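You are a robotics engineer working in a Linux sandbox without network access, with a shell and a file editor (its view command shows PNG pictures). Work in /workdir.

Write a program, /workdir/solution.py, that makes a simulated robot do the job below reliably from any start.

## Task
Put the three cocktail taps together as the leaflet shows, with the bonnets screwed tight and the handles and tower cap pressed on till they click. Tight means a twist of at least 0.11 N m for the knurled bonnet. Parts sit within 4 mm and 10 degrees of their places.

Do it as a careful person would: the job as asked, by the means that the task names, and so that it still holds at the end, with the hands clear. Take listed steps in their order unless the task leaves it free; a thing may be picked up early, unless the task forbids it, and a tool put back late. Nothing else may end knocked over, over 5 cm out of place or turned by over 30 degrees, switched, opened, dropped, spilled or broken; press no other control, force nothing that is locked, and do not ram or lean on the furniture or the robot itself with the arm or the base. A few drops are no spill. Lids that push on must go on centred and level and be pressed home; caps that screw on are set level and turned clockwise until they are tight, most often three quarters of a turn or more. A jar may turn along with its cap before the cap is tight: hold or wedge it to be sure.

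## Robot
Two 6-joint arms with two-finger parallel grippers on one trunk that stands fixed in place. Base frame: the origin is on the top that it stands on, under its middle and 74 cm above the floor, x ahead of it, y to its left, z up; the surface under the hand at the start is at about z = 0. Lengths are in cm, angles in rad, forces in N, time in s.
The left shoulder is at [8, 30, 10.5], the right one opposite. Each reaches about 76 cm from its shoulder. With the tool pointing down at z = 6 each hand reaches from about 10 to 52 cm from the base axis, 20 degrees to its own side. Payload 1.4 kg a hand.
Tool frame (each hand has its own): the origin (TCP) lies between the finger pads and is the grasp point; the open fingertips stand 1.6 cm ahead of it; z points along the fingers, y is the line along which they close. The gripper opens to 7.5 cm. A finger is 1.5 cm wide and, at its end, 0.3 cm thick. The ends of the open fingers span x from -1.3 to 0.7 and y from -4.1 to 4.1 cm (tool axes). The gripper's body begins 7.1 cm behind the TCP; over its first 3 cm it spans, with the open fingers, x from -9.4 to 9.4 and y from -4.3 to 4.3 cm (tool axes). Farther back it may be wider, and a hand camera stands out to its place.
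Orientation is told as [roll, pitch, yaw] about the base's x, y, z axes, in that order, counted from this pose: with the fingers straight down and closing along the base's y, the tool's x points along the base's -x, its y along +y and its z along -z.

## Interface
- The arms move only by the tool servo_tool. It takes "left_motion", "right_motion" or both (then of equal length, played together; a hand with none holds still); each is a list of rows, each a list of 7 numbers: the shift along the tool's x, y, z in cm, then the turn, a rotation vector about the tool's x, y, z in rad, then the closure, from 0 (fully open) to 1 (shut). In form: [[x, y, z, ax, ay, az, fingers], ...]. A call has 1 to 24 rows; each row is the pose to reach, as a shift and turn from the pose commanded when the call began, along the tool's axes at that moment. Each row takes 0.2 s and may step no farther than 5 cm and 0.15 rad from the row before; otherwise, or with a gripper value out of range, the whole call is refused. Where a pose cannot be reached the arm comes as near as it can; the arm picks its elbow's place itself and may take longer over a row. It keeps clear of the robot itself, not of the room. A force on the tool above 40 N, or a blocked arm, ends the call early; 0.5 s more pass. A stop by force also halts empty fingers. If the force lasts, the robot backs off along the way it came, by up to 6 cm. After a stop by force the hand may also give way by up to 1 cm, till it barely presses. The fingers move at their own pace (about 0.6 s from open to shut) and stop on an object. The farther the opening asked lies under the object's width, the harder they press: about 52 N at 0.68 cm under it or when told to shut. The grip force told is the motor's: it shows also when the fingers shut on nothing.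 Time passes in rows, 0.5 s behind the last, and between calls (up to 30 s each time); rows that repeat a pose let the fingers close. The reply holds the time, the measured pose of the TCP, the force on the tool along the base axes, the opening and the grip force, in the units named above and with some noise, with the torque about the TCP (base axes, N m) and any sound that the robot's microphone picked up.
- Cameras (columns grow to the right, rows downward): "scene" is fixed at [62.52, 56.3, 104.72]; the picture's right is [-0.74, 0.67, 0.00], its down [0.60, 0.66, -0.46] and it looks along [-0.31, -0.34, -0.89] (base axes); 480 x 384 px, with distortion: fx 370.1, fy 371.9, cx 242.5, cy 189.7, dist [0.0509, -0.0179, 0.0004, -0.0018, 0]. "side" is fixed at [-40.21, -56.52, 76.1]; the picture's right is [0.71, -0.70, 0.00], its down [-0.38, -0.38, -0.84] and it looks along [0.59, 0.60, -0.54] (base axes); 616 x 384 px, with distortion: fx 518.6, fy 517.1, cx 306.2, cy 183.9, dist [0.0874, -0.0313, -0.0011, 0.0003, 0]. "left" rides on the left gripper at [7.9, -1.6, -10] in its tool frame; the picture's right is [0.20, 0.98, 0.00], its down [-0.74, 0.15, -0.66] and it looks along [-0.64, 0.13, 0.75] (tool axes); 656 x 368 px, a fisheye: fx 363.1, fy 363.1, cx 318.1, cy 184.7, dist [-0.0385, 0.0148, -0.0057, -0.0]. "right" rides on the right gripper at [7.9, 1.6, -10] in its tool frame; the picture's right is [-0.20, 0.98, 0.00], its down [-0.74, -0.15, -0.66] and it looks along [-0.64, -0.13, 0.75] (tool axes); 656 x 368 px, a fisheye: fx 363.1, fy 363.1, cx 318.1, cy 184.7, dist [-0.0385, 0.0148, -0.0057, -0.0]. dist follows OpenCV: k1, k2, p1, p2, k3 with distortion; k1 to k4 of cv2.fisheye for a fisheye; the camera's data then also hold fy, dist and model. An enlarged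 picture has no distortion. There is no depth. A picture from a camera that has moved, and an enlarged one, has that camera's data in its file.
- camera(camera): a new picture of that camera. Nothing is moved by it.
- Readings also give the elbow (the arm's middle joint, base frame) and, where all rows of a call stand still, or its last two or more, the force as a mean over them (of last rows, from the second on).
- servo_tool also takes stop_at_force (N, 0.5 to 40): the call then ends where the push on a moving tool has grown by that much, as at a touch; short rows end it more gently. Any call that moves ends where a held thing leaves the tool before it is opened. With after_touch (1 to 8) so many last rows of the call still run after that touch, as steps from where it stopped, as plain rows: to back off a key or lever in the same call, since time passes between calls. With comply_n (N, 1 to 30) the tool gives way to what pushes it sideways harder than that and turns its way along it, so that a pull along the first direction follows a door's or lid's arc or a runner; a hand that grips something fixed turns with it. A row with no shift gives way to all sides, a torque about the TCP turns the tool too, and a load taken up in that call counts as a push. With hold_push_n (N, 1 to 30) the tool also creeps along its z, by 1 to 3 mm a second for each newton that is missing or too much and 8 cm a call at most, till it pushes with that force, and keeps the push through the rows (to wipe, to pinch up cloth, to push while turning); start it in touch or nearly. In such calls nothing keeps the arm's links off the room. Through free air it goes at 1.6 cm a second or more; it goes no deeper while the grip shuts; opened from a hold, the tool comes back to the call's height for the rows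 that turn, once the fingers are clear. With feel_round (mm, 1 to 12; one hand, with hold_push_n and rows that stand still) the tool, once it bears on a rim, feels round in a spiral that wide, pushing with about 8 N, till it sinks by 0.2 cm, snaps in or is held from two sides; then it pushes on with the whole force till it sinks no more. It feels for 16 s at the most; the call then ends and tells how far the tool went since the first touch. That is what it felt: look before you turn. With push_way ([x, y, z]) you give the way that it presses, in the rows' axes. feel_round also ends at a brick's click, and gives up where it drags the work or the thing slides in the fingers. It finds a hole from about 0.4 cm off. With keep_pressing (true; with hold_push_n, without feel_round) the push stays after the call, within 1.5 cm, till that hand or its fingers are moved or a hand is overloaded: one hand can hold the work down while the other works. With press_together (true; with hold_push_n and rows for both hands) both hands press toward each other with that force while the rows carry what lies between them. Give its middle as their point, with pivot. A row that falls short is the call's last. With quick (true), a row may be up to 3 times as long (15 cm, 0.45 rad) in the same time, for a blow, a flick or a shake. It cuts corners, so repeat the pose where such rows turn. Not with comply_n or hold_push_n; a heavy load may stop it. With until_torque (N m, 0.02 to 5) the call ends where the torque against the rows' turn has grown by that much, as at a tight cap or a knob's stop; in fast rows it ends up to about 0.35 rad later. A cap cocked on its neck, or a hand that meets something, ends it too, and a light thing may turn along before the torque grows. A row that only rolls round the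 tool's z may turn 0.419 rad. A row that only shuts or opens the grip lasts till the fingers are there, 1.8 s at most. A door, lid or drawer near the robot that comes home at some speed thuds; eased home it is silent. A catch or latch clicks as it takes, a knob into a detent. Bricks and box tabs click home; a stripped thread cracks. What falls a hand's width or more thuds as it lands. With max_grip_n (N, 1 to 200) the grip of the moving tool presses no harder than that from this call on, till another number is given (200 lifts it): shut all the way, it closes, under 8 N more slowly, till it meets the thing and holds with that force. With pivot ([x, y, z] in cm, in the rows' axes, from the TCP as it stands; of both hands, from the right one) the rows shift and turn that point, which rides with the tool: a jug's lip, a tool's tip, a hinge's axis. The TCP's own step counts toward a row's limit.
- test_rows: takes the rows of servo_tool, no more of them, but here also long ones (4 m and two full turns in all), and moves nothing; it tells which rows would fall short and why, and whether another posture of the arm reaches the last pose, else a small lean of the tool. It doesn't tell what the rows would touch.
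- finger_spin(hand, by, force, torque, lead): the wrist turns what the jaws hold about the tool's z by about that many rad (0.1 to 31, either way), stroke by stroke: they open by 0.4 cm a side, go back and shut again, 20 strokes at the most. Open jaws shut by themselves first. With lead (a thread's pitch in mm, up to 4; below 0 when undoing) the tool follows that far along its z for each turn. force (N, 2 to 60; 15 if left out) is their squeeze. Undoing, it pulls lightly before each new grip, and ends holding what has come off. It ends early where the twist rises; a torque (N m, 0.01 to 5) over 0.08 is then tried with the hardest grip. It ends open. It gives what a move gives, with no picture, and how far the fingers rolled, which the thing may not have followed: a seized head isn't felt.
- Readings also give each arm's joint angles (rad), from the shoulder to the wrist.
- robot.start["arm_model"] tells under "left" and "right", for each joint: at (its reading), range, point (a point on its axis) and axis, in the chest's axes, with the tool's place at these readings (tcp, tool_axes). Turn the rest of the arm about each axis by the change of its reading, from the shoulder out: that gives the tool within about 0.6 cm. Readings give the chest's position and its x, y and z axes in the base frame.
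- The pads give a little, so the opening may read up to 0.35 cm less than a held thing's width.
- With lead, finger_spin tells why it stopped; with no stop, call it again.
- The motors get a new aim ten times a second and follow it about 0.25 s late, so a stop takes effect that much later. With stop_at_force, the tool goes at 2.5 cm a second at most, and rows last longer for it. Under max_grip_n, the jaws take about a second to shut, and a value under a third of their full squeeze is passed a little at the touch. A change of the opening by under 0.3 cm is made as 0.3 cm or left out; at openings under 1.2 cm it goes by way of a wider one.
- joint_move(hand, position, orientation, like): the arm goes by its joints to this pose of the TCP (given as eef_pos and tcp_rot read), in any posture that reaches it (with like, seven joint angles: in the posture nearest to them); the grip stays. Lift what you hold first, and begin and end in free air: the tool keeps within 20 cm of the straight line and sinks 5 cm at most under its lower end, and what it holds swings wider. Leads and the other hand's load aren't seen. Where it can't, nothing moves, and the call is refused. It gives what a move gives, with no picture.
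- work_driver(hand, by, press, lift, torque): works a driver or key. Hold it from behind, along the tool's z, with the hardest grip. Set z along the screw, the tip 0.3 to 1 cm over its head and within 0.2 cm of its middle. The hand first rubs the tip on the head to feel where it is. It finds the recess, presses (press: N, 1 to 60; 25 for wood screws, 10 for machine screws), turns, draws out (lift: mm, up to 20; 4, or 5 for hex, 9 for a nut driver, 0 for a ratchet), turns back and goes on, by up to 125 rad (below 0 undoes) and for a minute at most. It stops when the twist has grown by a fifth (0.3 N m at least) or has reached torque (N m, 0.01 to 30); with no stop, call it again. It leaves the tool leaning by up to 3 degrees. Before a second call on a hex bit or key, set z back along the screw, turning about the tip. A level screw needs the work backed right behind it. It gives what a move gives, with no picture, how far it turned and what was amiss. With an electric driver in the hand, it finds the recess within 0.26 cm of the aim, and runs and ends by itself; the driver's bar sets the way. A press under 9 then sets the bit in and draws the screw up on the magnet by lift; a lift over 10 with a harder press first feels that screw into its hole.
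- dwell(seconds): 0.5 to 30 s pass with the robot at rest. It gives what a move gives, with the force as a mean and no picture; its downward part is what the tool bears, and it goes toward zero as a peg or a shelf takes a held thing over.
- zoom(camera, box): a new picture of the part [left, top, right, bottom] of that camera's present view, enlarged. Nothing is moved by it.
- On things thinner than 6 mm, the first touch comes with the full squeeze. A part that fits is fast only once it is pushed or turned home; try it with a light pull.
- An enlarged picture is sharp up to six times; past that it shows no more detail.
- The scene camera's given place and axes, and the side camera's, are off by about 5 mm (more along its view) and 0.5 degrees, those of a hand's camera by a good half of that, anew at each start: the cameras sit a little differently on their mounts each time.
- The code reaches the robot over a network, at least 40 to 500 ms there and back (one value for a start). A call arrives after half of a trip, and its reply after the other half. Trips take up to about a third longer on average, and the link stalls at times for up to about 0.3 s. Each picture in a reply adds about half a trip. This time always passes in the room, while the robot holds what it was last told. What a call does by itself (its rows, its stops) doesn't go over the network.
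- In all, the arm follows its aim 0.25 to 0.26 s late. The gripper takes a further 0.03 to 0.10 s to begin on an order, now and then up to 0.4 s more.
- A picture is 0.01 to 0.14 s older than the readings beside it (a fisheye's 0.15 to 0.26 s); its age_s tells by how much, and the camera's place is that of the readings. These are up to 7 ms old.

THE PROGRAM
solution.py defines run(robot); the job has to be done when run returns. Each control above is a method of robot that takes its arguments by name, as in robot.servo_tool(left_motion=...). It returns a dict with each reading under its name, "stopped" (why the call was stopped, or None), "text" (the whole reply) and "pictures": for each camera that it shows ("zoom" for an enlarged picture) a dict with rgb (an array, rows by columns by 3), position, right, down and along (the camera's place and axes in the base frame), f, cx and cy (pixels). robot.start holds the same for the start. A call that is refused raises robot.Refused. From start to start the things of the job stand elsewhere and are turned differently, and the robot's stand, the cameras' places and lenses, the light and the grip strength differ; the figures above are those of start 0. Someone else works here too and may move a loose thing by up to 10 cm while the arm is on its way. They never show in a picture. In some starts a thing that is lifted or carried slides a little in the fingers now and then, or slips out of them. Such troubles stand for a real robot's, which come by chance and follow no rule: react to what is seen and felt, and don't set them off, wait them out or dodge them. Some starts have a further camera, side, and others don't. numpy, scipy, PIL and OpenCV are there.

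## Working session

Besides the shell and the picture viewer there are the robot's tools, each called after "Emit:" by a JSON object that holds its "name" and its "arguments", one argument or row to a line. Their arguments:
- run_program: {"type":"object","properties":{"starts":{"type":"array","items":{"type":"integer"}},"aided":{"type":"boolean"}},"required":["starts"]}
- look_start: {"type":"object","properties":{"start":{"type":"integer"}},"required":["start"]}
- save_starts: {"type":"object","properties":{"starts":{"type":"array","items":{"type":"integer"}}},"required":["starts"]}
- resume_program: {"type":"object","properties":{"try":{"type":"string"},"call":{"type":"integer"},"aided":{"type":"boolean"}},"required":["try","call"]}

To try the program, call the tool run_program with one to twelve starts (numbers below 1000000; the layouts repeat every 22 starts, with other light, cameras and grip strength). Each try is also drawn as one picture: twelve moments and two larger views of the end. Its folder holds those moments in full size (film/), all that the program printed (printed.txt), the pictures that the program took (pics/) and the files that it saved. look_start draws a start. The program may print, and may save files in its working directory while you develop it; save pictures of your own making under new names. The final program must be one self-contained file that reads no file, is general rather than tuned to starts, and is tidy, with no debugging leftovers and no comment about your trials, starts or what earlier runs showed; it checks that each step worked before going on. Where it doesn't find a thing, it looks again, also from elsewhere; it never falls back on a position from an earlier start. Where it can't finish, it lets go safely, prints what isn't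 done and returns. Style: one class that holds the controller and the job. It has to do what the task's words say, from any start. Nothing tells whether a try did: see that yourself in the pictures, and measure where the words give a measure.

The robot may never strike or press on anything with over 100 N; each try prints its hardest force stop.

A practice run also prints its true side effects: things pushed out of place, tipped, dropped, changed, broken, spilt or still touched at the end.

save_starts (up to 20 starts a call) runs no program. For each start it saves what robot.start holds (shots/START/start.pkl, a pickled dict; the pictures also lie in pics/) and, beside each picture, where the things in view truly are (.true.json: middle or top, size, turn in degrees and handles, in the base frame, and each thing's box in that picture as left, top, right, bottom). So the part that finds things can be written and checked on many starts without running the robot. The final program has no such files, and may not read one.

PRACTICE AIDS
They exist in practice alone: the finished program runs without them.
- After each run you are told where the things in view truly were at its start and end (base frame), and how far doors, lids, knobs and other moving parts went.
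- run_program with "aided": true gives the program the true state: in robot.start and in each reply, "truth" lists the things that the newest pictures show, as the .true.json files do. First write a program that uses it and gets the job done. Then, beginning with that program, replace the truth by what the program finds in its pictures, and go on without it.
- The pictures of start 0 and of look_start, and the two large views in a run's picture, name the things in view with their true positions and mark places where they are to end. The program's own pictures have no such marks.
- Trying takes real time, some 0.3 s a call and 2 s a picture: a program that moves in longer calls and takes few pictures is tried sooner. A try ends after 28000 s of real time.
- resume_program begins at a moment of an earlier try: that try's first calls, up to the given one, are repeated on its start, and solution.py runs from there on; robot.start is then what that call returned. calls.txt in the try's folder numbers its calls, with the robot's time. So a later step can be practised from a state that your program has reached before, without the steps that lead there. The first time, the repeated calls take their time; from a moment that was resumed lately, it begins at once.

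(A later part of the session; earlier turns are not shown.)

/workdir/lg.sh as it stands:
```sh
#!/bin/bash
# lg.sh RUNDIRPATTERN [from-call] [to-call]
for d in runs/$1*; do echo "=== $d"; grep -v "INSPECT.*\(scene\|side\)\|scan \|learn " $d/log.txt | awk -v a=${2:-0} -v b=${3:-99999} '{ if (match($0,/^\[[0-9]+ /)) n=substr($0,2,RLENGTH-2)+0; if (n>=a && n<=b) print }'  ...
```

```bash
cd /workdir && W=190 ./lg.sh 044_start97 2010 2948 | grep -v "low off\|approach off\|INSPECT.* no match\|SCAN" | head -190 | cut -c1-170
```

```text
=== runs/044_start97
[2013 7159s] INSPECT bonnet left sure match 0.55 paint 0.0 share 1.0 own 0.41 n 258 at [-33.21 -19.46 2.48] 179.66 tilt 158.11
[2023 7179s] INSPECT bonnet left sure match 0.49 paint 1.0 share 0.99 own 0.42 n 259 at [-32.5 -19.35 -0.21] 0.05 tilt 4.31
[2031 7191s] INSPECT bonnet left sure match 0.49 paint 0.0 share 1.0 own 0.41 n 236 at [-32.41 -19.51 0.34] 0.5 tilt 19.49
[2122 7413s] INSPECT bonnet left sure match 0.5 paint 0.44 share 1.0 own 0.44 n 218 at [-32.38 -19.37 -0.31] 0.66 tilt 19.69
[2122 7413s] FOUND bonnet 368 [31.98 23.22 0.73] tilt 19.69 true [31.6, 23.1, 1.5] [-0.4, 3.3] -179.0 90
[2122 7413s] fetch bonnet left tilt 56.0 w 2.9 [0. 0. 0.]
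[2125 7426s] INSPECT bonnet left sure match 0.56 paint 1.0 share 1.0 own 0.48 n 284 at [-32.48 -19.22 -0.4 ] 89.75 tilt 20.74
[2129 7434s] SETBACK the fingers closed on 2.2 cm, not on 2.9 cm true [31.5, 23.1, 1.5] [-0.4, 3.4] 179.0 86
[2129 7434s] checkpoint setback 8941
[2131 7438s] FIND bonnet
[2278 7695s] NOTFOUND bonnet 461 [32.17 23.27 0.62] tilt 20.74 true [31.6, 23.1, 1.5] [-0.4, 3.3] -180.0 90
[2278 7695s] SETBACK the bonnet was not found true [31.6, 23.1, 1.5] [-0.4, 3.3] -180.0 90
[2278 7695s] checkpoint setback 9404
[2278 7695s] FIND bonnet
[2282 7769s] INSPECT bonnet left sure match 0.58 paint 0.0 share 0.99 own 0.48 n 313 at [-33.77 -18.72 1.42] 0.01 tilt 90.23
[2284 7779s] INSPECT bonnet left sure match 0.55 paint 1.0 share 1.0 own 0.46 n 359 at [-33.68 -19.02 1.6 ] -0.32 tilt 90.27
[2284 7779s] FOUND bonnet 17 [31.97 23.32 1.6 ] tilt 90.27 true [31.6, 23.1, 1.5] [-0.4, 3.3] -180.0 90
[2284 7779s] fetch bonnet left tilt 90.0 w 2.9 [0. 0. 0.]
[2288 7796s] INSPECT bonnet left sure match 0.57 paint 0.0 share 1.0 own 0.47 n 259 at [-33.52 -18.98 1.42] 1.98 tilt 89.55
[2293 7807s] lifted off mm [0. 0. 0.] deg [0. 0. -0.] F [0.1, -0.3, -1.5] T [0.03, -0.06, 0.0] w 2.76 32.9
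[2293 7807s] carry bonnet 54 60 top 27.19 tilt 89.56 cpu 2.8
[2295 7815s] measure_grip match 0.64 344 moved mm [-1.2 -0.6 -1.1] deg [-2.4 3.1 0. ]
[2297 7817s] sight_place match 0.67 206 moved mm [-1.8 0.1 0.3] deg [-0.3 0.1 0.2]
[2297 7817s] CROSS bonnet left hand [58.83 0.57 24.51] z [0.94 0.33] true [58.3, 0.5, 24.4] [23.2, 25.6] -176.0 3
[2301 7826s] true [58.3, 0.6, 21.5] [20.2, 22.9] -176.0 6
[2303 7832s] true [58.3, 0.7, 20.2] [19.1, 21.3] -176.0 0
[2304 7832s] measure_grip match 0.65 294 moved mm [-0.1 -0. -0.1] deg [-1. 1.7 0. ]
[2304 7832s] release off mm [0.2 -0.3 -0.6] deg [-1.7 1.7 0. ] F [-1.7, 0.7, 4.9] T [0.11, 0.09, 0.0] w 2.76 32.7
[2304 7832s] true [58.3, 0.7, 20.2] [19.1, 21.3] -176.0 0
[2307 7836s] sight_place match 0.63 228 moved mm [-2.1 0.5 -0.4] deg [-0.5 -0.9 -0.1]
[2308 7836s] sight_on_tower match 0.71 183 moved mm [0.9 0.2 1.7] deg [-3.3 7.5 0. ]
[2308 7836s] SEEN bonnet True [-10.08 7.76 19.28] [-1.9 8. 20. ] tilt 8.14 true [58.3, 0.7, 20.2] [19.1, 21.3] -176.0 0
[2310 7841s] sight_place match 0.73 239 moved mm [-0.1 1.2 -0.3] deg [0.3 -0.2 0.2]
[2314 7852s] stroke 7 (np.int64(6), False) [-0.1, -0.16, 0.04] true [58.3, 0.7, 20.1] [19.0, 21.2] 138.0 0
[2319 7864s] stroke 7 (np.int64(6), False) [-0.05, 0.02, 0.03] true [58.3, 0.7, 20.1] [19.0, 21.2] 96.0 0
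[2323 7873s] stroke 7 (np.int64(6), False) [-0.12, 0.04, 0.08] true [58.3, 0.7, 20.1] [19.0, 21.2] 51.0 0
[2328 7884s] stroke 7 (np.int64(6), False) [-0.03, -0.08, 0.03] true [58.3, 0.7, 20.1] [19.0, 21.2] 6.0 0
[2333 7895s] stroke 7 (np.int64(6), False) [-0.09, -0.06, 0.06] true [58.3, 0.7, 20.1] [19.0, 21.2] -40.0 0
[2339 7907s] stroke 7 (np.int64(6), False) [-0.03, -0.09, 0.05] true [58.3, 0.7, 20.0] [18.9, 21.1] -84.0 0
[2343 7917s] stroke 7 (np.int64(6), False) [0.0, 0.08, 0.06] true [58.3, 0.7, 20.0] [18.9, 21.1] -130.0 0
[2348 7928s] stroke 7 (np.int64(6), False) [0.0, 0.03, 0.05] true [58.3, 0.7, 20.0] [18.9, 21.1] -174.0 0
[2353 7940s] stroke 7 (np.int64(6), False) [0.02, -0.04, 0.03] true [58.3, 0.7, 20.0] [18.9, 21.1] 141.0 0
[2358 7950s] stroke 7 (np.int64(6), False) [0.1, 0.09, 0.06] true [58.3, 0.7, 20.0] [18.9, 21.1] 96.0 0
[2363 7961s] stroke 7 (np.int64(6), False) [-0.07, -0.04, 0.07] true [58.3, 0.7, 20.0] [18.9, 21.1] 51.0 0
[2367 7972s] stroke 7 (np.int64(6), False) [-0.08, 0.0, 0.03] true [58.3, 0.7, 19.9] [18.8, 21.0] 6.0 0
[2372 7983s] stroke 7 (np.int64(6), False) [0.01, 0.0, 0.06] true [58.3, 0.7, 19.9] [18.8, 21.0] -38.0 0
[2377 7994s] stroke 7 (np.int64(6), False) [0.01, -0.02, 0.08] true [58.3, 0.7, 19.9] [18.8, 21.0] -83.0 0
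[2381 8003s] stroke 7 (np.int64(6), False) [-0.05, -0.11, 0.06] true [58.3, 0.7, 19.9] [18.8, 21.0] -128.0 0
[2385 8013s] stroke 7 (np.int64(6), False) [0.1, 0.11, 0.05] true [58.3, 0.7, 19.9] [18.8, 21.0] -173.0 0
[2390 8023s] stroke 7 (np.int64(6), False) [0.08, -0.03, 0.09] true [58.3, 0.7, 19.8] [18.7, 20.9] 142.0 0
[2394 8033s] stroke 7 (np.int64(6), False) [0.02, -0.03, 0.06] true [58.3, 0.7, 19.8] [18.7, 20.9] 97.0 0
[2399 8044s] stroke 7 (np.int64(6), False) [-0.12, -0.06, 0.08] true [58.3, 0.7, 19.8] [18.7, 20.9] 52.0 0
[2404 8055s] stroke 7 (np.int64(6), False) [-0.01, -0.01, 0.06] true [58.3, 0.7, 19.8] [18.7, 20.9] 6.0 0
[2408 8065s] stroke 7 (np.int64(6), False) [0.03, -0.06, 0.05] true [58.3, 0.7, 19.8] [18.7, 20.9] -39.0 0
[2413 8076s] stroke 7 (np.int64(6), False) [0.0, -0.04, 0.02] true [58.3, 0.7, 19.7] [18.6, 20.8] -83.0 0
[2418 8086s] stroke 7 (np.int64(6), False) [-0.08, 0.14, 0.08] true [58.3, 0.7, 19.7] [18.6, 20.8] -128.0 0
[2423 8098s] stroke 7 (np.int64(6), False) [0.07, 0.04, 0.14] true [58.3, 0.7, 19.7] [18.6, 20.8] -173.0 0
[2428 8108s] > {'hold_push_n': 3, 'until_torque': 0.15} ['stopped in row 4 (left hand): the torque grew by the amount asked; the commanded pose is now the measured one']
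[2429 8110s] stroke 7 (np.int64(2), True) [0.11, 0.1, 0.14] true [58.3, 0.7, 19.7] [18.6, 20.8] 170.0 0
[2434 8118s] > {'hold_push_n': 3, 'until_torque': 0.15} ['stopped in row 4 (left hand): the torque grew by the amount asked; the commanded pose is now the measured one']
[2435 8120s] stroke 7 (np.int64(0), True) [0.05, -0.01, 0.26] true [58.3, 0.7, 19.7] [18.6, 20.8] 170.0 0
[2439 8125s] sight_place match 0.72 279 moved mm [1. 0.3 1.2] deg [-0.1 -0. 0. ]
[2440 8125s] sight_on_tower match 0.68 217 moved mm [-0.6 0.5 0.1] deg [-0.1 0.5 -0. ]
[2440 8125s] SEEN bonnet True [-10.1 7.85 18.61] [-0.1 0.5 -0. ] tilt 0.54 true [58.3, 0.7, 19.7] [18.6, 20.8] 170.0 0
[2440 8125s] checkpoint done bonnet 9749
[2440 8125s] STEP handle [-10.03 7.8 20.9 ]
[2440 8125s] fetch handle left tilt 65.0 w 2.36 [0. 0. 0.]
[2443 8134s] INSPECT handle left sure match 0.8 paint 0.5 share 1.0 own 0.55 n 239 at [12.56 -34.68 1.69] 13.99 tilt 0.13
[2448 8144s] lifted off mm [0. 0. 0.] deg [0. -0. 0.] F [0.2, -0.3, -2.0] T [-0.04, -0.01, 0.01] w 2.3 56.0
[2448 8144s] carry handle 66 77 top 27.85 tilt 5.88 cpu 2.0
[2450 8150s] measure_grip match 0.78 278 moved mm [-0.2 -0. 0.3] deg [1. -0. 0.2]
[2452 8153s] sight_place match 0.73 191 moved mm [0. 1.8 1.2] deg [0.3 0.1 0.2]
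[2452 8153s] CROSS handle left hand [58.75 0.79 26.82] z [0.45 0.77] true [29.4, -25.9, 5.5] [1.4, 9.6] 163.0 0
[2458 8162s] > {'stop_at_force': 10} ['stopped in row 9 (left hand): FORCE']
[2458 8162s] true [29.4, -25.9, 5.5] [1.4, 9.6] 163.0 0
[2460 8169s] true [29.4, -25.9, 5.5] [1.4, 9.6] 163.0 0
[2461 8169s] measure_grip match 0.78 267 moved mm [-0. -0.2 -0. ] deg [-0.7 0.2 -0.1]
[2461 8169s] release off mm [0.4 0.1 0.2] deg [-0.5 0.3 -0. ] F [0.8, -0.5, 5.5] T [0.19, 0.17, -0.04] w 2.3 55.7
[2461 8169s] true [29.4, -25.9, 5.5] [1.4, 9.6] 163.0 0
[2464 8173s] sight_place match 0.71 173 moved mm [-1. 0. -0.3] deg [-0.3 -0.2 0.1]
[2465 8173s] sight_on_tower match 0.82 210 moved mm [-0.6 -1. 1.8] deg [0.6 -0. -0. ]
[2465 8173s] SEEN handle True [-10.08 7.74 21.08] [0.5 -0.3 60. ] tilt 0.59 true [29.4, -25.9, 5.5] [1.4, 9.6] 163.0 0
[2465 8173s] prod left [-9.98 7.88 30.28] z [0.49 0.85 -0.17]
[2468 8177s] sight_place match 0.81 23 moved mm [-1.7 1.6 1.1] deg [0.1 0.1 0.1]
[2471 8183s] push [-10.72 6.66 29.75] [0.49 0.85 -0.19] [-0.7, 0.5, 5.4] true [29.4, -25.9, 5.5] [1.4, 9.6] 163.0 0
[2472 8184s] push [-10.86 6.72 29.34] [0.49 0.86 -0.17] [0.6, -1.4, 10.1] true [29.4, -25.9, 5.5] [1.4, 9.6] 163.0 0
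[2473 8186s] > {} ['heard: snap']
[2473 8186s] push [-10.7 6.56 28.91] [0.49 0.85 -0.19] [-1.0, -0.3, 14.4] true [29.4, -25.9, 5.5] [1.4, 9.6] 163.0 0
[2474 8188s] push [-10.76 6.8 30.07] [0.49 0.86 -0.16] [-3.0, 2.1, -2.5] true [29.4, -25.9, 5.5] [1.4, 9.6] 163.0 0
[2475 8190s] pressed true [29.4, -25.9, 5.5] [1.4, 9.6] 163.0 0
[2475 8190s] checkpoint done handle 9827
[2475 8190s] STEP lever [-10.03 0. 17.8 ]
[2475 8190s] fetch lever left tilt 45.0 w 0.8 [0. 0. 0.]
[2478 8197s] INSPECT lever left sure match 0.73 paint 0.0 share 0.76 own 0.52 n 174 at [6.8 -18.31 0.59] 23.99 tilt 0.06
[2483 8208s] lifted off mm [0. 0. 0.] deg [0. 0. 0.] F [-0.3, -0.1, -1.7] T [-0.04, 0.0, -0.02] w 0.69 47.5
[2483 8208s] carry lever 40 65 top 23.07 tilt 0.57 cpu 2.1
[2485 8214s] measure_grip match 0.63 219 moved mm [-0.6 0.4 1.2] deg [0.4 -0.2 0. ]
[2487 8217s] sight_place match 0.74 686 moved mm [0. -0.4 0.4] deg [0.3 -0. -0.1]
[2487 8217s] CROSS lever left hand [50.94 0.84 22.38] z [0.35 0.61] true [50.3, 0.8, 22.4] [20.1, 24.7] -161.0 0
[2490 8223s] true [50.5, 0.7, 20.1] [17.8, 22.4] -162.0 1
[2491 8223s] measure_grip match 0.79 75 moved mm [-0.2 -0.5 0.1] deg [-1. 0.3 -0.1]
[2491 8223s] release off mm [-0.3 0.9 0.3] deg [-0.6 0.1 -0.1] F [3.7, -2.6, 3.9] T [0.06, 0.04, 0.05] w 0.69 47.7
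[2491 8223s] true [50.5, 0.7, 20.1] [17.8, 22.4] -162.0 1
[2494 8227s] sight_place match 0.72 700 moved mm [-0.1 0.2 0.8] deg [0.1 -0. 0.1]
[2495 8227s] sight_on_tower match 0.79 106 moved mm [0.4 0.2 0.2] deg [0.3 -0. 0. ]
[2495 8227s] SEEN lever True [-9.99 0.03 17.82] [0.3 -0.2 60. ] tilt 0.3 true [50.5, 0.7, 20.1] [17.8, 22.4] -162.0 0
[2495 8227s] checkpoint done lever 9876
[2495 8227s] STEP lever [-10.03 -7.8 17.8 ]
[2495 8227s] fetch lever left tilt 35.0 w 0.8 [0. 0. 0.]
[2497 8234s] INSPECT lever left sure match 0.71 paint 0.0 share 0.79 own 0.55 n 182 at [2.77 -31.78 0.67] 13.99 tilt 0.17
[2502 8244s] lifted off mm [0. 0. 0.] deg [0. -0. 0.] F [0.0, -0.4, -1.7] T [-0.03, -0.01, -0.01] w 0.69 48.4
[2502 8244s] carry lever 50 54 top 22.31 tilt 0.31 cpu 0.7
[2504 8248s] measure_grip match 0.7 227 moved mm [-1.1 -0.6 -0.8] deg [0.5 -0.1 0.1]
[2506 8251s] sight_place match 0.77 1102 moved mm [-0.1 0.4 0.9] deg [0.2 -0.1 -0.1]
[2506 8251s] CROSS lever left hand [43.1 0.92 22.12] z [0.36 0.42] true [42.6, 0.9, 22.1] [19.8, 24.4] -161.0 2
[2511 8260s] true [42.7, 0.7, 20.1] [17.8, 22.4] -161.0 0
[2512 8260s] measure_grip match 0.8 55 moved mm [0.1 0.2 0. ] deg [-0.3 0.1 -0. ]
[2512 8260s] release off mm [-0.2 1.1 -0.4] deg [0.1 -0.1 0.1] F [2.6, -2.4, 4.2] T [0.03, 0.02, -0.01] w 0.69 47.2
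[2512 8260s] true [42.7, 0.7, 20.1] [17.8, 22.4] -161.0 0
[2515 8264s] sight_place match 0.75 1227 moved mm [-0.7 1.6 -0.6] deg [-0. 0.1 0.2]
[2516 8264s] sight_on_tower match 0.79 109 moved mm [0.3 -0.6 1.3] deg [0.6 -0.3 0. ]
[2516 8264s] SEEN lever True [-9.98 -7.84 17.93] [0.4 -0.5 50. ] tilt 0.63 true [42.7, 0.6, 20.1] [17.8, 22.4] -161.0 0
[2516 8264s] checkpoint done lever 9921
[2516 8264s] STEP bush [-10.03 0. 19.4 ]
[2516 8264s] fetch bush left tilt 45.0 w 1.9 [0. 0. 0.]
[2519 8272s] INSPECT bush left sure match 0.71 paint 0.85 share 1.0 own 0.59 n 271 at [-7.75 -24.29 0.26] 20.0 tilt 0.13
[2524 8283s] lifted off mm [0. 0. 0.] deg [-0. 0. -0.] F [0.6, -0.9, -2.4] T [-0.01, 0.0, 0.0] w 1.68 21.0
[2524 8283s] carry bush 69 78 top 25.19 tilt 0.61 cpu 1.4
[2526 8289s] measure_grip match 0.71 306 moved mm [2.2 3.9 -0.8] deg [0.4 -0.5 -0.1]
[2527 8289s] measure_grip match 0.71 318 moved mm [-0. 0. 0.] deg [0. 0. 0.]
[2529 8291s] sight_place match 0.7 565 moved mm [-0.4 0.6 0.6] deg [0.1 0. 0.3]
[2529 8291s] CROSS bush left hand [51.04 0.85 23.68] z [0.35 0.61] true [50.4, 0.8, 23.7] [23.2, 24.2] -97.0 1
[2532 8299s] true [50.5, 0.6, 19.9] [19.4, 20.4] -96.0 1
[2533 8299s] measure_grip match 0.69 220 moved mm [0. 0.1 -0. ] deg [0.1 0.1 0.1]
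[2533 8299s] release off mm [1.1 1. -0.6] deg [0.8 -0.5 0. ] F [2.2, -1.5, 3.2] T [0.05, 0.05, -0.01] w 1.68 21.0
[2533 8299s] true [50.5, 0.6, 19.9] [19.4, 20.4] -96.0 1
[2536 8302s] sight_place match 0.7 606 moved mm [0.6 -0.8 0.6] deg [0. 0. -0.]
[2537 8302s] sight_on_tower match 0.77 192 moved mm [0.1 -0.6 0.4] deg [0.3 -0.1 -0. ]
[2537 8302s] SEEN bush True [-10.02 -0.06 19.44] [0.2 -0.3 60. ] tilt 0.32 true [50.5, 0.6, 19.9] [19.4, 20.4] -96.0 0
[2537 8302s] checkpoint done bush 9968
[2537 8302s] STEP bush [-10.03 -7.8 19.4 ]
[2537 8302s] fetch bush left tilt 35.0 w 1.9 [0. 0. 0.]
[2539 8309s] INSPECT bush left sure match 0.76 paint 1.0 share 1.0 own 0.65 n 277 at [-16.27 -31.27 0.29] 10.0 tilt 0.16
[2544 8320s] lifted off mm [0. 0. 0.] deg [0. -0. 0.] F [0.7, -1.0, -0.2] T [-0.02, -0.02, 0.05] w 1.68 21.4
[2544 8320s] carry bush 77 79 top 25.26 tilt 1.48 cpu 0.9
[2546 8324s] measure_grip match 0.65 300 moved mm [0.9 2.2 -0.8] deg [-0. -0.3 -0. ]
[2548 8326s] sight_place match 0.77 994 moved mm [0.5 0.7 1.2] deg [0.1 -0. 0.1]
[2548 8326s] CROSS bush left hand [43.08 0.9 23.32] z [0.36 0.43] true [42.5, 0.9, 23.4] [22.8, 23.9] -107.0 1
[2554 8338s] true [42.6, 0.7, 19.9] [19.4, 20.4] -107.0 0
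[2555 8338s] measure_grip match 0.66 240 moved mm [-0.2 -0.2 0.1] deg [0.3 -0. 0.1]
[2555 8338s] release off mm [-0.5 0. -1.5] deg [0.6 -0.1 -0. ] F [3.0, -1.7, 6.9] T [0.07, 0.06, 0.03] w 1.68 21.2
[2555 8338s] true [42.6, 0.7, 19.9] [19.4, 20.4] -107.0 0
[2558 8341s] sight_place match 0.75 1104 moved mm [-0.4 0.9 -0.8] deg [0. 0. 0.1]
[2559 8341s] sight_on_tower match 0.77 198 moved mm [-0.4 -2. 1.1] deg [0.3 -0. 0. ]
[2559 8341s] SEEN bush True [-10.07 -7.99 19.51] [0.2 -0.1 50. ] tilt 0.27 true [42.6, 0.7, 19.9] [19.4, 20.4] -107.0 0
[2559 8341s] checkpoint done bush 10013
[2559 8341s] STEP bonnet [-10.03 0. 19.1 ]
[2559 8341s] fetch bonnet left tilt 45.0 w 2.9 [0. 0. 0.]
[2562 8359s] INSPECT bonnet left sure match 0.65 paint 1.0 share 1.0 own 0.57 n 289 at [-24.92 -27.52 0.15] 20.0 tilt 0.31
[2567 8369s] lifted off mm [0. 0. 0.] deg [0. -0. 0.] F [-0.1, 0.4, -2.5] T [0.0, -0.02, -0.02] w 2.78 33.6
[2567 8369s] carry bonnet 90 94 top 25.68 tilt 0.9 cpu 0.9
[2569 8374s] measure_grip match 0.69 376 moved mm [-0.6 -1. 1.4] deg [0.2 0.3 0.1]
[2571 8377s] sight_place match 0.69 569 moved mm [0.1 -0.7 0.3] deg [0.1 0. 0.2]
[2571 8377s] CROSS bonnet left hand [50.78 1. 23.87] z [0.45 0.53] true [50.1, 0.9, 23.9] [22.7, 25.0] -138.0 1
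[2576 8387s] true [50.5, 0.5, 20.5] [19.4, 21.6] -138.0 1
[2577 8387s] measure_grip match 0.67 334 moved mm [0.4 0.8 -0. ] deg [0.2 -0.2 -0. ]
[2577 8387s] release off mm [2.5 2.7 2.5] deg [1.2 -0.7 0.1] F [2.4, -0.3, 5.5] T [0.07, 0.1, 0.05] w 2.78 32.8
[2577 8387s] true [50.5, 0.5, 20.5] [19.4, 21.6] -138.0 1
[2580 8390s] sight_place match 0.7 596 moved mm [-1.7 1.7 0.7] deg [0.1 -0.1 0.3]
[2581 8390s] sight_on_tower match 0.72 209 moved mm [0.9 2. -1.1] deg [0.5 -0.3 -0. ]
[2581 8390s] SEEN bonnet True [-9.94 0.21 18.99] [0.4 -0.5 50. ] tilt 0.61 true [50.5, 0.7, 20.2] [19.1, 21.3] -147.0 0
[2583 8395s] sight_place match 0.64 546 moved mm [-0.6 -0.4 0.9] deg [0.1 0.4 0.5]
[2588 8407s] stroke 10 (np.int64(9), False) [0.0, -0.02, 0.06] true [50.5, 0.7, 20.1] [19.0, 21.2] 146.0 0
[2593 8419s] stroke 10 (np.int64(9), False) [0.0, 0.03, 0.05] true [50.5, 0.7, 20.1] [19.0, 21.2] 81.0 0
[2597 8429s] stroke 10 (np.int64(9), False) [0.03, -0.05, 0.08] true [50.5, 0.7, 20.1] [19.0, 21.2] 13.0 0
[2601 8440s] stroke 10 (np.int64(9), False) [-0.01, -0.02, 0.08] true [50.5, 0.7, 20.0] [18.9, 21.1] -56.0 0
[2605 8451s] stroke 10 (np.int64(9), False) [-0.06, -0.05, 0.04] true [50.5, 0.7, 20.0] [18.9, 21.1] -123.0 0
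[2610 8463s] stroke 10 (np.int64(9), False) [-0.07, -0.07, 0.11] true [50.5, 0.7, 20.0] [18.9, 21.1] 179.0 0
[2614 8474s] stroke 10 (np.int64(9), False) [-0.1, 0.06, 0.09] true [50.5, 0.7, 20.0] [18.9, 21.1] 120.0 0
[2618 8486s] stroke 10 (np.int64(9), False) [-0.04, -0.21, 0.09] true [50.5, 0.7, 19.9] [18.8, 21.0] 53.0 0
[2623 8498s] stroke 10 (np.int64(9), False) [-0.03, 0.03, 0.06] true [50.5, 0.7, 19.9] [18.8, 21.0] -16.0 0
[2627 8509s] stroke 10 (np.int64(9), False) [-0.04, -0.06, 0.03] true [50.5, 0.7, 19.9] [18.8, 21.0] -86.0 0
[2631 8521s] stroke 10 (np.int64(9), False) [-0.09, -0.01, 0.04] true [50.5, 0.7, 19.9] [18.7, 21.0] -151.0 0
[2636 8533s] stroke 10 (np.int64(9), False) [-0.01, -0.08, 0.1] true [50.5, 0.7, 19.8] [18.7, 20.9] 143.0 0
[2641 8544s] stroke 10 (np.int64(9), False) [0.03, -0.04, 0.06] true [50.5, 0.7, 19.8] [18.7, 20.9] 76.0 0
[2645 8555s] stroke 10 (np.int64(9), False) [0.03, 0.01, 0.06] true [50.5, 0.7, 19.8] [18.7, 20.9] 7.0 0
[2649 8566s] stroke 10 (np.int64(9), False) [0.04, -0.08, 0.06] true [50.5, 0.7, 19.7] [18.6, 20.8] -60.0 0
[2654 8578s] stroke 10 (np.int64(9), False) [0.0, -0.03, 0.13] true [50.5, 0.7, 19.7] [18.6, 20.8] -125.0 0
[2658 8587s] > {'hold_push_n': 3, 'until_torque': 0.15} ['stopped in row 5 (left hand): the torque grew by the amount asked; the commanded pose is now the measured one']
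```

```bash
cd /workdir && W=190 ./lg.sh 044_start97 2670 2760 | grep -v "approach off\|INSPECT.* no match\|SCAN" | head -70 | cut -c1-170; python3 show.py r044_start97 c3 w520 1985 1987 1996 2002 2282 2284
```

```text
=== runs/044_start97
[2674 8620s] INSPECT bonnet right sure match 0.72 paint 1.0 share 1.0 own 0.52 n 290 at [-26.71 -39.18 0.1 ] -170.0 tilt 0.85
[2679 8631s] lifted off mm [0. 0. 0.] deg [0. 0. -0.] F [1.2, 2.4, -0.9] T [0.01, 0.02, 0.03] w 2.81 33.6
[2679 8631s] carry bonnet 60 65 top 26.23 tilt 1.24 cpu 0.7
[2681 8636s] measure_grip match 0.69 407 moved mm [0.2 1.2 1.4] deg [-0.2 -0.2 -0.1]
[2683 8638s] sight_place match 0.73 618 moved mm [-1.9 -0.5 0.2] deg [0.3 -0. -0.1]
[2683 8638s] CROSS bonnet right hand [43.16 0.56 24.07] z [-0.01 0.7 ] true [50.5, 0.7, 19.7] [18.6, 20.8] -147.0 0
[2689 8649s] > {'stop_at_force': 10} ['stopped in row 15 (right hand): FORCE']
[2689 8649s] low off mm [0.9 2.5 15.3] deg [0.8 -0.4 -0.6] F [-3.3, -3.7, -2.8] T [-0.04, -0.08, -0.04] w 2.81 32.8
[2689 8649s] true [50.5, 0.7, 19.7] [18.6, 20.8] -147.0 0
[2691 8655s] > {'stop_at_force': 10} ['stopped in row 3 (right hand): FORCE']
[2691 8655s] low off mm [-0.5 2.2 15.2] deg [1.5 0.8 -0.1] F [-1.0, -1.6, -1.3] T [0.01, -0.08, -0.02] w 2.81 33.2
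[2691 8655s] true [50.5, 0.7, 19.7] [18.6, 20.8] -147.0 0
[2692 8655s] measure_grip match 0.7 413 moved mm [-0. 0. 0.] deg [0. 0. 0.]
[2694 8658s] measure_grip match 0.65 414 moved mm [-0. -0.3 -0.1] deg [-2.1 0.3 0.1]
[2696 8660s] sight_place match 0.73 633 moved mm [-0.1 -0.1 -0.3] deg [-0.2 -0. 0.1]
[2696 8660s] CROSS bonnet right hand [43.17 0.78 24.09] z [-0. 0.73] true [50.5, 0.7, 19.7] [18.6, 20.8] -147.0 0
[2699 8668s] > {'stop_at_force': 10} ['stopped in row 16 (right hand): FORCE']
[2699 8668s] low off mm [0.6 4.2 16.2] deg [1.9 0.5 -0.4] F [-3.1, -4.0, -2.7] T [-0.02, -0.01, -0.01] w 2.81 33.5
[2699 8668s] true [50.5, 0.7, 19.7] [18.6, 20.8] -147.0 0
[2701 8676s] > {'stop_at_force': 10} ['stopped in row 9 (right hand): FORCE']
[2701 8676s] low off mm [-1.2 7.4 16.4] deg [3.5 1.3 -1. ] F [-2.7, -1.4, 0.0] T [0.02, -0.03, -0.06] w 2.81 32.7
[2701 8676s] true [50.5, 0.7, 19.7] [18.6, 20.8] -147.0 0
[2702 8676s] measure_grip match 0.72 412 moved mm [0. -0.4 0.7] deg [-0.8 -0.6 -0.3]
[2704 8679s] measure_grip match 0.7 411 moved mm [0. 0.1 -0. ] deg [0.1 0.1 0. ]
[2706 8681s] sight_place match 0.71 627 moved mm [0.3 -0.2 0.1] deg [0.1 0.1 0.1]
[2706 8681s] CROSS bonnet right hand [43.23 0.7 24.04] z [-0. 0.73] true [50.5, 0.7, 19.7] [18.6, 20.8] -147.0 0
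[2709 8689s] > {'stop_at_force': 10} ['stopped in row 17 (right hand): FORCE']
[2709 8689s] low off mm [-0.5 6. 15.7] deg [2.5 1.3 -0.8] F [-3.0, -3.5, -2.0] T [0.04, -0.08, -0.02] w 2.81 33.3
[2709 8689s] true [50.5, 0.7, 19.7] [18.6, 20.8] -147.0 0
[2711 8696s] > {'stop_at_force': 10} ['stopped in row 6 (right hand): FORCE']
[2711 8696s] low off mm [-0.1 5. 15.1] deg [2.7 0.7 -0.7] F [-2.2, -2.5, -1.9] T [0.02, -0.06, -0.03] w 2.81 33.1
[2711 8696s] true [50.5, 0.7, 19.7] [18.6, 20.8] -147.0 0
[2712 8696s] measure_grip match 0.73 412 moved mm [-0. -0. -0.] deg [0. -0.1 -0. ]
[2714 8699s] measure_grip match 0.72 412 moved mm [-0. 0. 0.] deg [0.1 -0.1 -0. ]
[2716 8701s] sight_place match 0.72 635 moved mm [0.7 1.1 0.3] deg [-0.1 -0. -0.2]
[2716 8701s] CROSS bonnet right hand [43.11 0.82 24.01] z [-0.01 0.74] true [50.5, 0.7, 19.7] [18.6, 20.8] -147.0 0
[2722 8712s] > {'stop_at_force': 10} ['stopped in row 16 (right hand): FORCE']
[2722 8712s] low off mm [-1.6 5.5 17.2] deg [2.5 1.6 -0.5] F [-3.7, -3.9, -2.3] T [0.08, -0.06, -0.01] w 2.81 33.4
[2722 8712s] true [50.5, 0.7, 19.7] [18.6, 20.8] -147.0 0
[2724 8719s] > {'stop_at_force': 10} ['stopped in row 6 (right hand): FORCE']
[2724 8719s] low off mm [-1.4 5.2 17.1] deg [2.7 1.4 -0.7] F [-2.0, -3.0, -2.1] T [0.06, -0.03, 0.0] w 2.81 33.3
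[2724 8719s] true [50.5, 0.7, 19.7] [18.6, 20.8] -147.0 0
[2725 8719s] measure_grip match 0.72 412 moved mm [-0. -0.1 0. ] deg [-0. 0.1 0.1]
[2727 8722s] measure_grip match 0.71 412 moved mm [0. 0. -0.] deg [-0. 0. 0.]
[2729 8724s] sight_place match 0.72 619 moved mm [-0.7 -0.7 -0. ] deg [0. -0. 0.2]
[2729 8724s] CROSS bonnet right hand [43.24 0.68 24. ] z [-0.01 0.74] true [50.5, 0.7, 19.7] [18.6, 20.8] -147.0 0
[2735 8735s] > {'stop_at_force': 10} ['stopped in row 17 (right hand): FORCE']
[2735 8735s] low off mm [-0.8 5.8 15.5] deg [2.6 1.1 -0.8] F [-2.6, -3.5, -2.3] T [0.02, -0.05, -0.05] w 2.81 32.7
[2735 8735s] true [50.5, 0.7, 19.7] [18.6, 20.8] -147.0 0
[2737 8743s] > {'stop_at_force': 10} ['stopped in row 9 (right hand): FORCE']
[2737 8743s] low off mm [-0.7 6. 15. ] deg [3.2 1.1 -0.8] F [-1.0, -0.9, -0.5] T [-0.01, -0.03, -0.04] w 2.81 33.6
[2737 8743s] true [50.5, 0.7, 19.7] [18.6, 20.8] -147.0 0
[2738 8743s] measure_grip match 0.72 412 moved mm [-0. -0.1 0. ] deg [0.1 -0.1 -0. ]
[2739 8746s] SETBACK the bonnet does not go in true [50.5, 0.7, 19.7] [18.6, 20.8] -147.0 0
[2739 8746s] checkpoint setback 10464
[2739 8746s] carry bonnet 2 2 top 24.0 tilt 0.61 cpu 0.0
[2741 8748s] measure_grip match 0.73 412 moved mm [0. 0.1 -0. ] deg [-0.1 -0.1 -0. ]
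[2743 8750s] sight_place match 0.72 641 moved mm [0.7 0.3 0.1] deg [0.1 0. -0.1]
[2743 8750s] CROSS bonnet right hand [43.14 0.84 24.02] z [-0.01 0.74] true [50.5, 0.7, 19.7] [18.6, 20.8] -147.0 0
[2747 8758s] > {'stop_at_force': 10} ['stopped in row 16 (right hand): FORCE']
[2747 8758s] low off mm [0.6 3.3 15.4] deg [1.5 0.2 -0.6] F [-0.3, 0.8, 0.5] T [-0.06, -0.02, -0.03] w 2.81 32.9
[2747 8758s] true [50.5, 0.7, 19.7] [18.6, 20.8] -147.0 0
[2749 8766s] > {'stop_at_force': 10} ['stopped in row 7 (right hand): FORCE']
[2749 8766s] low off mm [-0.1 4.3 15. ] deg [2.8 1. -0.5] F [-0.5, -1.3, -0.6] T [0.0, -0.04, -0.04] w 2.81 33.1
[2749 8766s] true [50.5, 0.7, 19.7] [18.6, 20.8] -147.0 0
[2750 8766s] measure_grip match 0.69 412 moved mm [-0. -0.2 0.1] deg [0.1 -0. -0. ]
[2752 8769s] measure_grip match 0.7 412 moved mm [0. 0.1 -0. ] deg [-0.1 -0.2 -0.1]
[2754 8771s] sight_place match 0.71 623 moved mm [-0.8 -0.3 -0.6] deg [-0.1 -0.1 0.1]
[2754 8771s] CROSS bonnet right hand [43.29 0.75 24.3 ] z [-0.01 0.74] true [50.5, 0.7, 19.7] [18.6, 20.8] -147.0 0
```

View /workdir/view/a.png

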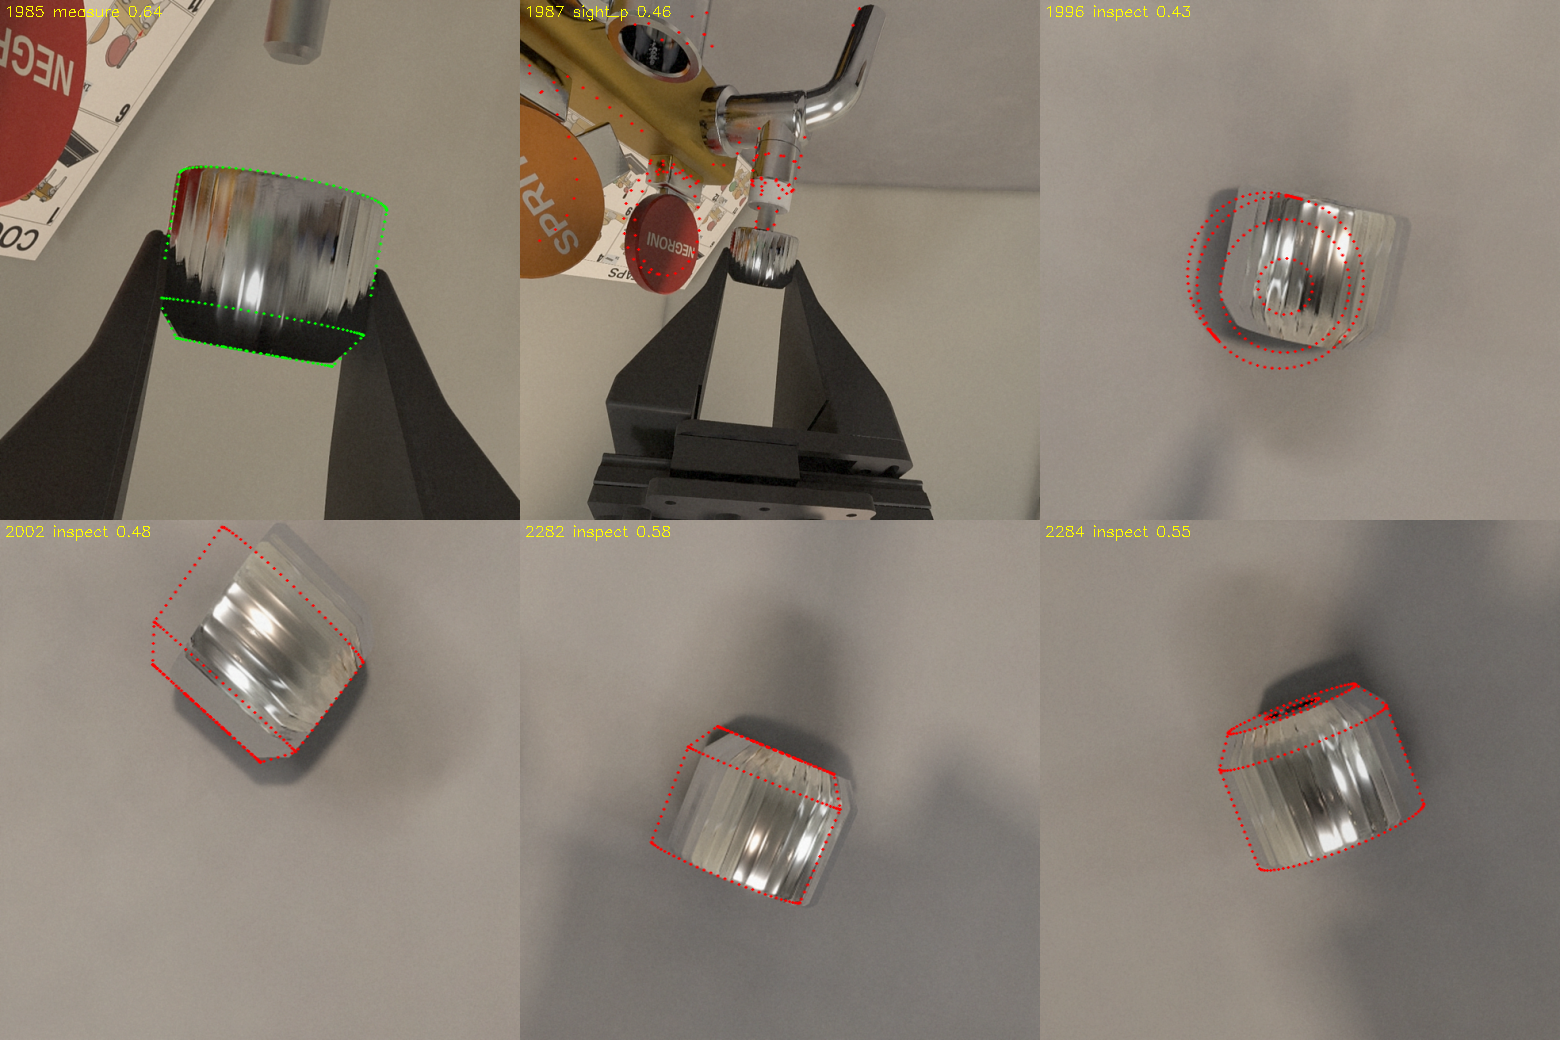

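```bash
cd /workdir && sed -n 175,333p src/b_vision.py
```

```text
                rows.append((np.c_[g, np.cross(apply(inv(pivot), P), g)],
                             *edge_peaks(view, uv, normal, int(3 * width + 2))))
        if sum(len(r[0]) for r in rows) < 12:
            return Record(pose=M, match=0.0, info=np.zeros((6, 6)), count=0)
        J, offset, weight = (np.vstack(v) for v in zip(*rows))
        so_far, x = untwist(origin @ M @ pivot), np.zeros(6)
        for _ in range(8):
            near = weight * np.exp(-0.5 * ((offset - (J @ x)[:, None]) / width) ** 2)
            total = near.sum(1)
            found = total / (total + 0.15)
            info = J.T @ (J * found[:, None])
            x = np.linalg.solve(info + prior * width,
                                J.T @ ((near * offset).sum(1) / (total + 0.15)) - width * prior @ so_far)
        M = M @ pivot @ twist(x) @ inv(pivot)
    return Record(pose=M, match=found.mean(), info=info / 4, count=len(found))


def edge_maps(view, radius):
    """For eight directions, how much more than usual an edge runs that way within radius of each pixel."""
    if "edges" not in view.maps:
        gx, gy = (cv2.Sobel(view.tone, -1, *d) / 8 for d in ((1, 0), (0, 1)))
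        xx, xy, yy = (cv2.GaussianBlur(v.sum(2), (0, 0), 1) for v in (gx * gx, gx * gy, gy * gy))
        across = [xx * np.cos(a) ** 2 + xy * np.sin(2 * a) + yy * np.sin(a) ** 2 for a in np.arange(8) * np.pi / 8]
        view.maps["edges"] = [np.maximum(v - 4 * (xx + yy - v), 0) / (xx + yy + 0.12) for v in across]
    if radius not in view.maps:
        disc = cv2.getStructuringElement(cv2.MORPH_ELLIPSE, (2 * radius + 1,) * 2)
        maps = np.array([cv2.GaussianBlur(cv2.dilate(m, disc), (0, 0), 0.5 * radius + 0.3)
                         for m in view.maps["edges"]])
        usual = cv2.blur(maps.mean(0), (8 * radius + 9,) * 2)
        view.maps[radius] = np.pad(maps - usual, ((0, 0), (1, 1), (1, 1))).astype(np.float16)
    return view.maps[radius]


def colour_map(view, colour):
    """How much each pixel looks like the colour, from 0 to 1."""
    if "hues" not in view.maps:
        rgb = view.rgb + 6
        light = rgb.sum(2)
        grey = np.median((rgb / light[..., None])[::4, ::4].reshape(-1, 3), 0)
        r, g, b = np.moveaxis(rgb / np.clip(grey, (0.32, 0.32, 0.26), (0.41, 0.345, 0.35)), 2, 0)
        small = cv2.resize(light / 3, None, fx=0.125, fy=0.125, interpolation=cv2.INTER_AREA)
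        around = cv2.resize(cv2.medianBlur(small.clip(0, 255).astype(np.uint8), 41), light.shape[::-1]) + 1.0
        view.maps["hues"] = (r - b) / (r + b), (r - g) / (r + g), light / 3 / around
    if colour not in view.maps:
        warm, red, bright = view.maps["hues"]

        def rise(v, lo, hi):
            return np.clip((v - lo) / (hi - lo), 0, 1)

        view.maps[colour] = np.pad({
            "brass": lambda: rise(warm, 0.12, 0.3) * rise(red, 0.24, 0.16) * rise(red, -0.04, 0.02),
            "wood": lambda: rise(warm, 0.08, 0.18) * rise(red, 0.02, 0.07) * rise(red, 0.3, 0.22),
            "red": lambda: rise(red, 0.3, 0.4),
            "orange": lambda: rise(warm, 0.3, 0.45) * rise(red, 0.1, 0.16) * rise(red, 0.4, 0.32),
            "brown": lambda: rise(warm, 0.08, 0.16) * rise(red, 0.03, 0.08) * rise(bright, 0.9, 0.55),
            "green": lambda: rise(red, -0.12, -0.22),
            "dark": lambda: rise(bright, 0.85, 0.6) * rise(warm, 0.25, 0.15),
            "white": lambda: rise(bright, 1.15, 1.4) * rise(warm, 0.2, 0.1)}[colour](), 1)
    return view.maps[colour]


def pixels(view, points, offsets):
    """Rows and columns, in a map with a border, of camera points shifted by each of the offsets."""
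    uv = project(view, points + (offsets @ view.pose[:3, :3])[:, None])
    uv = np.clip(uv + 1.5, 0, view.size + 1).astype(int)
    return uv[..., 1], uv[..., 0]


def painted(s, M, view, offsets=np.zeros((1, 3))):
    """How well the picture has the shape's colours at pose M shifted by each of the offsets."""
    if not s.paint:
        return np.zeros(len(offsets))
    colours, P = (np.array(v) for v in zip(*s.paint))
    N = inv(view.pose) @ M
    shown = ~hidden(P, inv(N)[:3, 3], s.solids + moved(inv(M), view.screens), 0.25)
    kinds = set(colours[shown])
    return sum((colour_map(view, c)[pixels(view, apply(N, P[shown & (colours == c)]), offsets)].mean(1)
                for c in kinds), np.zeros(len(offsets))) / max(len(kinds), 1)


def scores(s, M, views, offsets, step):
    """How well the shape fits the pictures at pose M shifted by each of the offsets, which lie step apart."""
    total = np.zeros(len(offsets))
    for view in views:
        P, Q, _, normal = outline(s, M, view, 5, clip=False)
        if len(P) < 6:
            continue
        few = slice(None, None, 1 + len(P) // 200)
        radius = int(2 ** np.clip(np.round(np.log2(0.5 * step * view.f / norm(Q.mean(0)))), 0, 4))
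        way = np.round(np.arctan2(normal[few, 1], normal[few, 0]) / (np.pi / 8)).astype(int) % 8
        total += edge_maps(view, radius)[(way, *pixels(view, Q[few], offsets))].mean(1, dtype=np.float32)
        total += 0.3 * painted(s, M, view, offsets)
    return total


def square(half, step):
    steps = np.arange(-round(half / step), round(half / step) + 1) * step
    return np.array([(x, y, 0.0) for x in steps for y in steps])


def search(s, poses, views, offsets, step, count=1, apart=3.0, allowed=None, mark=0 * X):
    """The best places of a shape, shifted from any of the poses by any of the offsets: (score, place, pose)."""
    table = np.array([scores(s, M, views, offsets, step) for M in poses])
    places = np.array([apply(M, mark) + offsets for M in poses])
    if allowed:
        table[~allowed(places.reshape(-1, 3)).reshape(table.shape)] = -9
    found = []
    while len(found) < count and table.max() > -9:
        i, j = np.unravel_index(table.argmax(), table.shape)
        found.append((table[i, j], shift(*offsets[j]) @ poses[i], poses[i]))
        table[norm(places - places[i, j], axis=2) < apart] = -9
    return found


def evidence(seen):
    return (seen.match - 0.45) * seen.count


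def on_edge(view, uv, normal, width):
    """How surely the picture has an edge through each of the pixels, across its normal."""
    offset, weight = edge_peaks(view, uv, normal, 4)
    total = (weight * np.exp(-0.5 * (offset / width) ** 2)).sum(1)
    return total / (total + 0.15)


def judged(s, seen, view):
    """A fit with how well its colours agree, how much of the shape shows, and the share of its edges
    that are its own: that are found, and do not run on past its ends like those of something longer."""
    whole = len(outline(s, seen.pose, altered(view, screens=[]), 5, clip=False)[0])
    _, Q, uv, normal = outline(s, seen.pose, view, 5)
    own = 0.0
    if len(uv) > 11:
        tangent, past = normal[:, ::-1] * [1, -1], 0.3 * view.f / norm(Q.mean(0))
        along = tangent @ uv.T - (tangent * uv).sum(1, keepdims=True)
        onward = [on_edge(view, uv + tangent * far[:, None], normal, 1.5)
                  for far in (along.max(1) + past, along.min(1) - past)]
        own = (on_edge(view, uv, normal, 0.9) * (1 - np.maximum(*onward))).mean()
    return altered(seen, paint=painted(s, seen.pose, view)[0], share=seen.count / max(whole, 1), own=own, view=view)


def track(s, poses, view, reach, spread, pivot, level=False, roll=0):
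    """Fits a shape that lies within reach of one of the poses, the likeliest first, shifted level or across the view.
    A row of bars also fits some bars off, and a disc however it is turned: that is tried by up to roll degrees."""
    ray = (poses[0] @ pivot)[:3, 3] - view.pose[:3, 3]
    scale = view.f / norm(ray)
    step = max(reach / 14, 3 / scale)
    offsets = square(reach, step)
    if not level:
        across = np.cross(ray, view.pose[:3, 0])
        offsets = offsets[:, :2] @ [v / norm(v) for v in (across, np.cross(ray, across))]
    starts = search(s, poses, [view], offsets, step, 3, 2.5 * step) + [(0, pose, pose) for pose in poses[:4]]
    widths = np.geomspace(0.9 * step * scale, 0.9, 6)
    seen = max((fit(s, M, [view], spread, widths, pivot, pose) for _, M, pose in starts), key=evidence)
    twins = [shift(y=k * s.pitch) for k in range(-3, 4) if s.pitch]
    if s.disc is not None and roll:
        twins, pivot = [s.disc @ turn(2, a * DEG) @ inv(s.disc) for a in range(-roll, roll + 1, 4)], s.disc
    seen = max((fit(s, seen.pose @ twin, [view], [0.15] * 3 + [0.02, 0.03, 0.05],
                    np.geomspace(0.06 * scale + 1, 0.9, 4), pivot) for twin in twins), key=evidence, default=seen)
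    return judged(s, seen, view)
```

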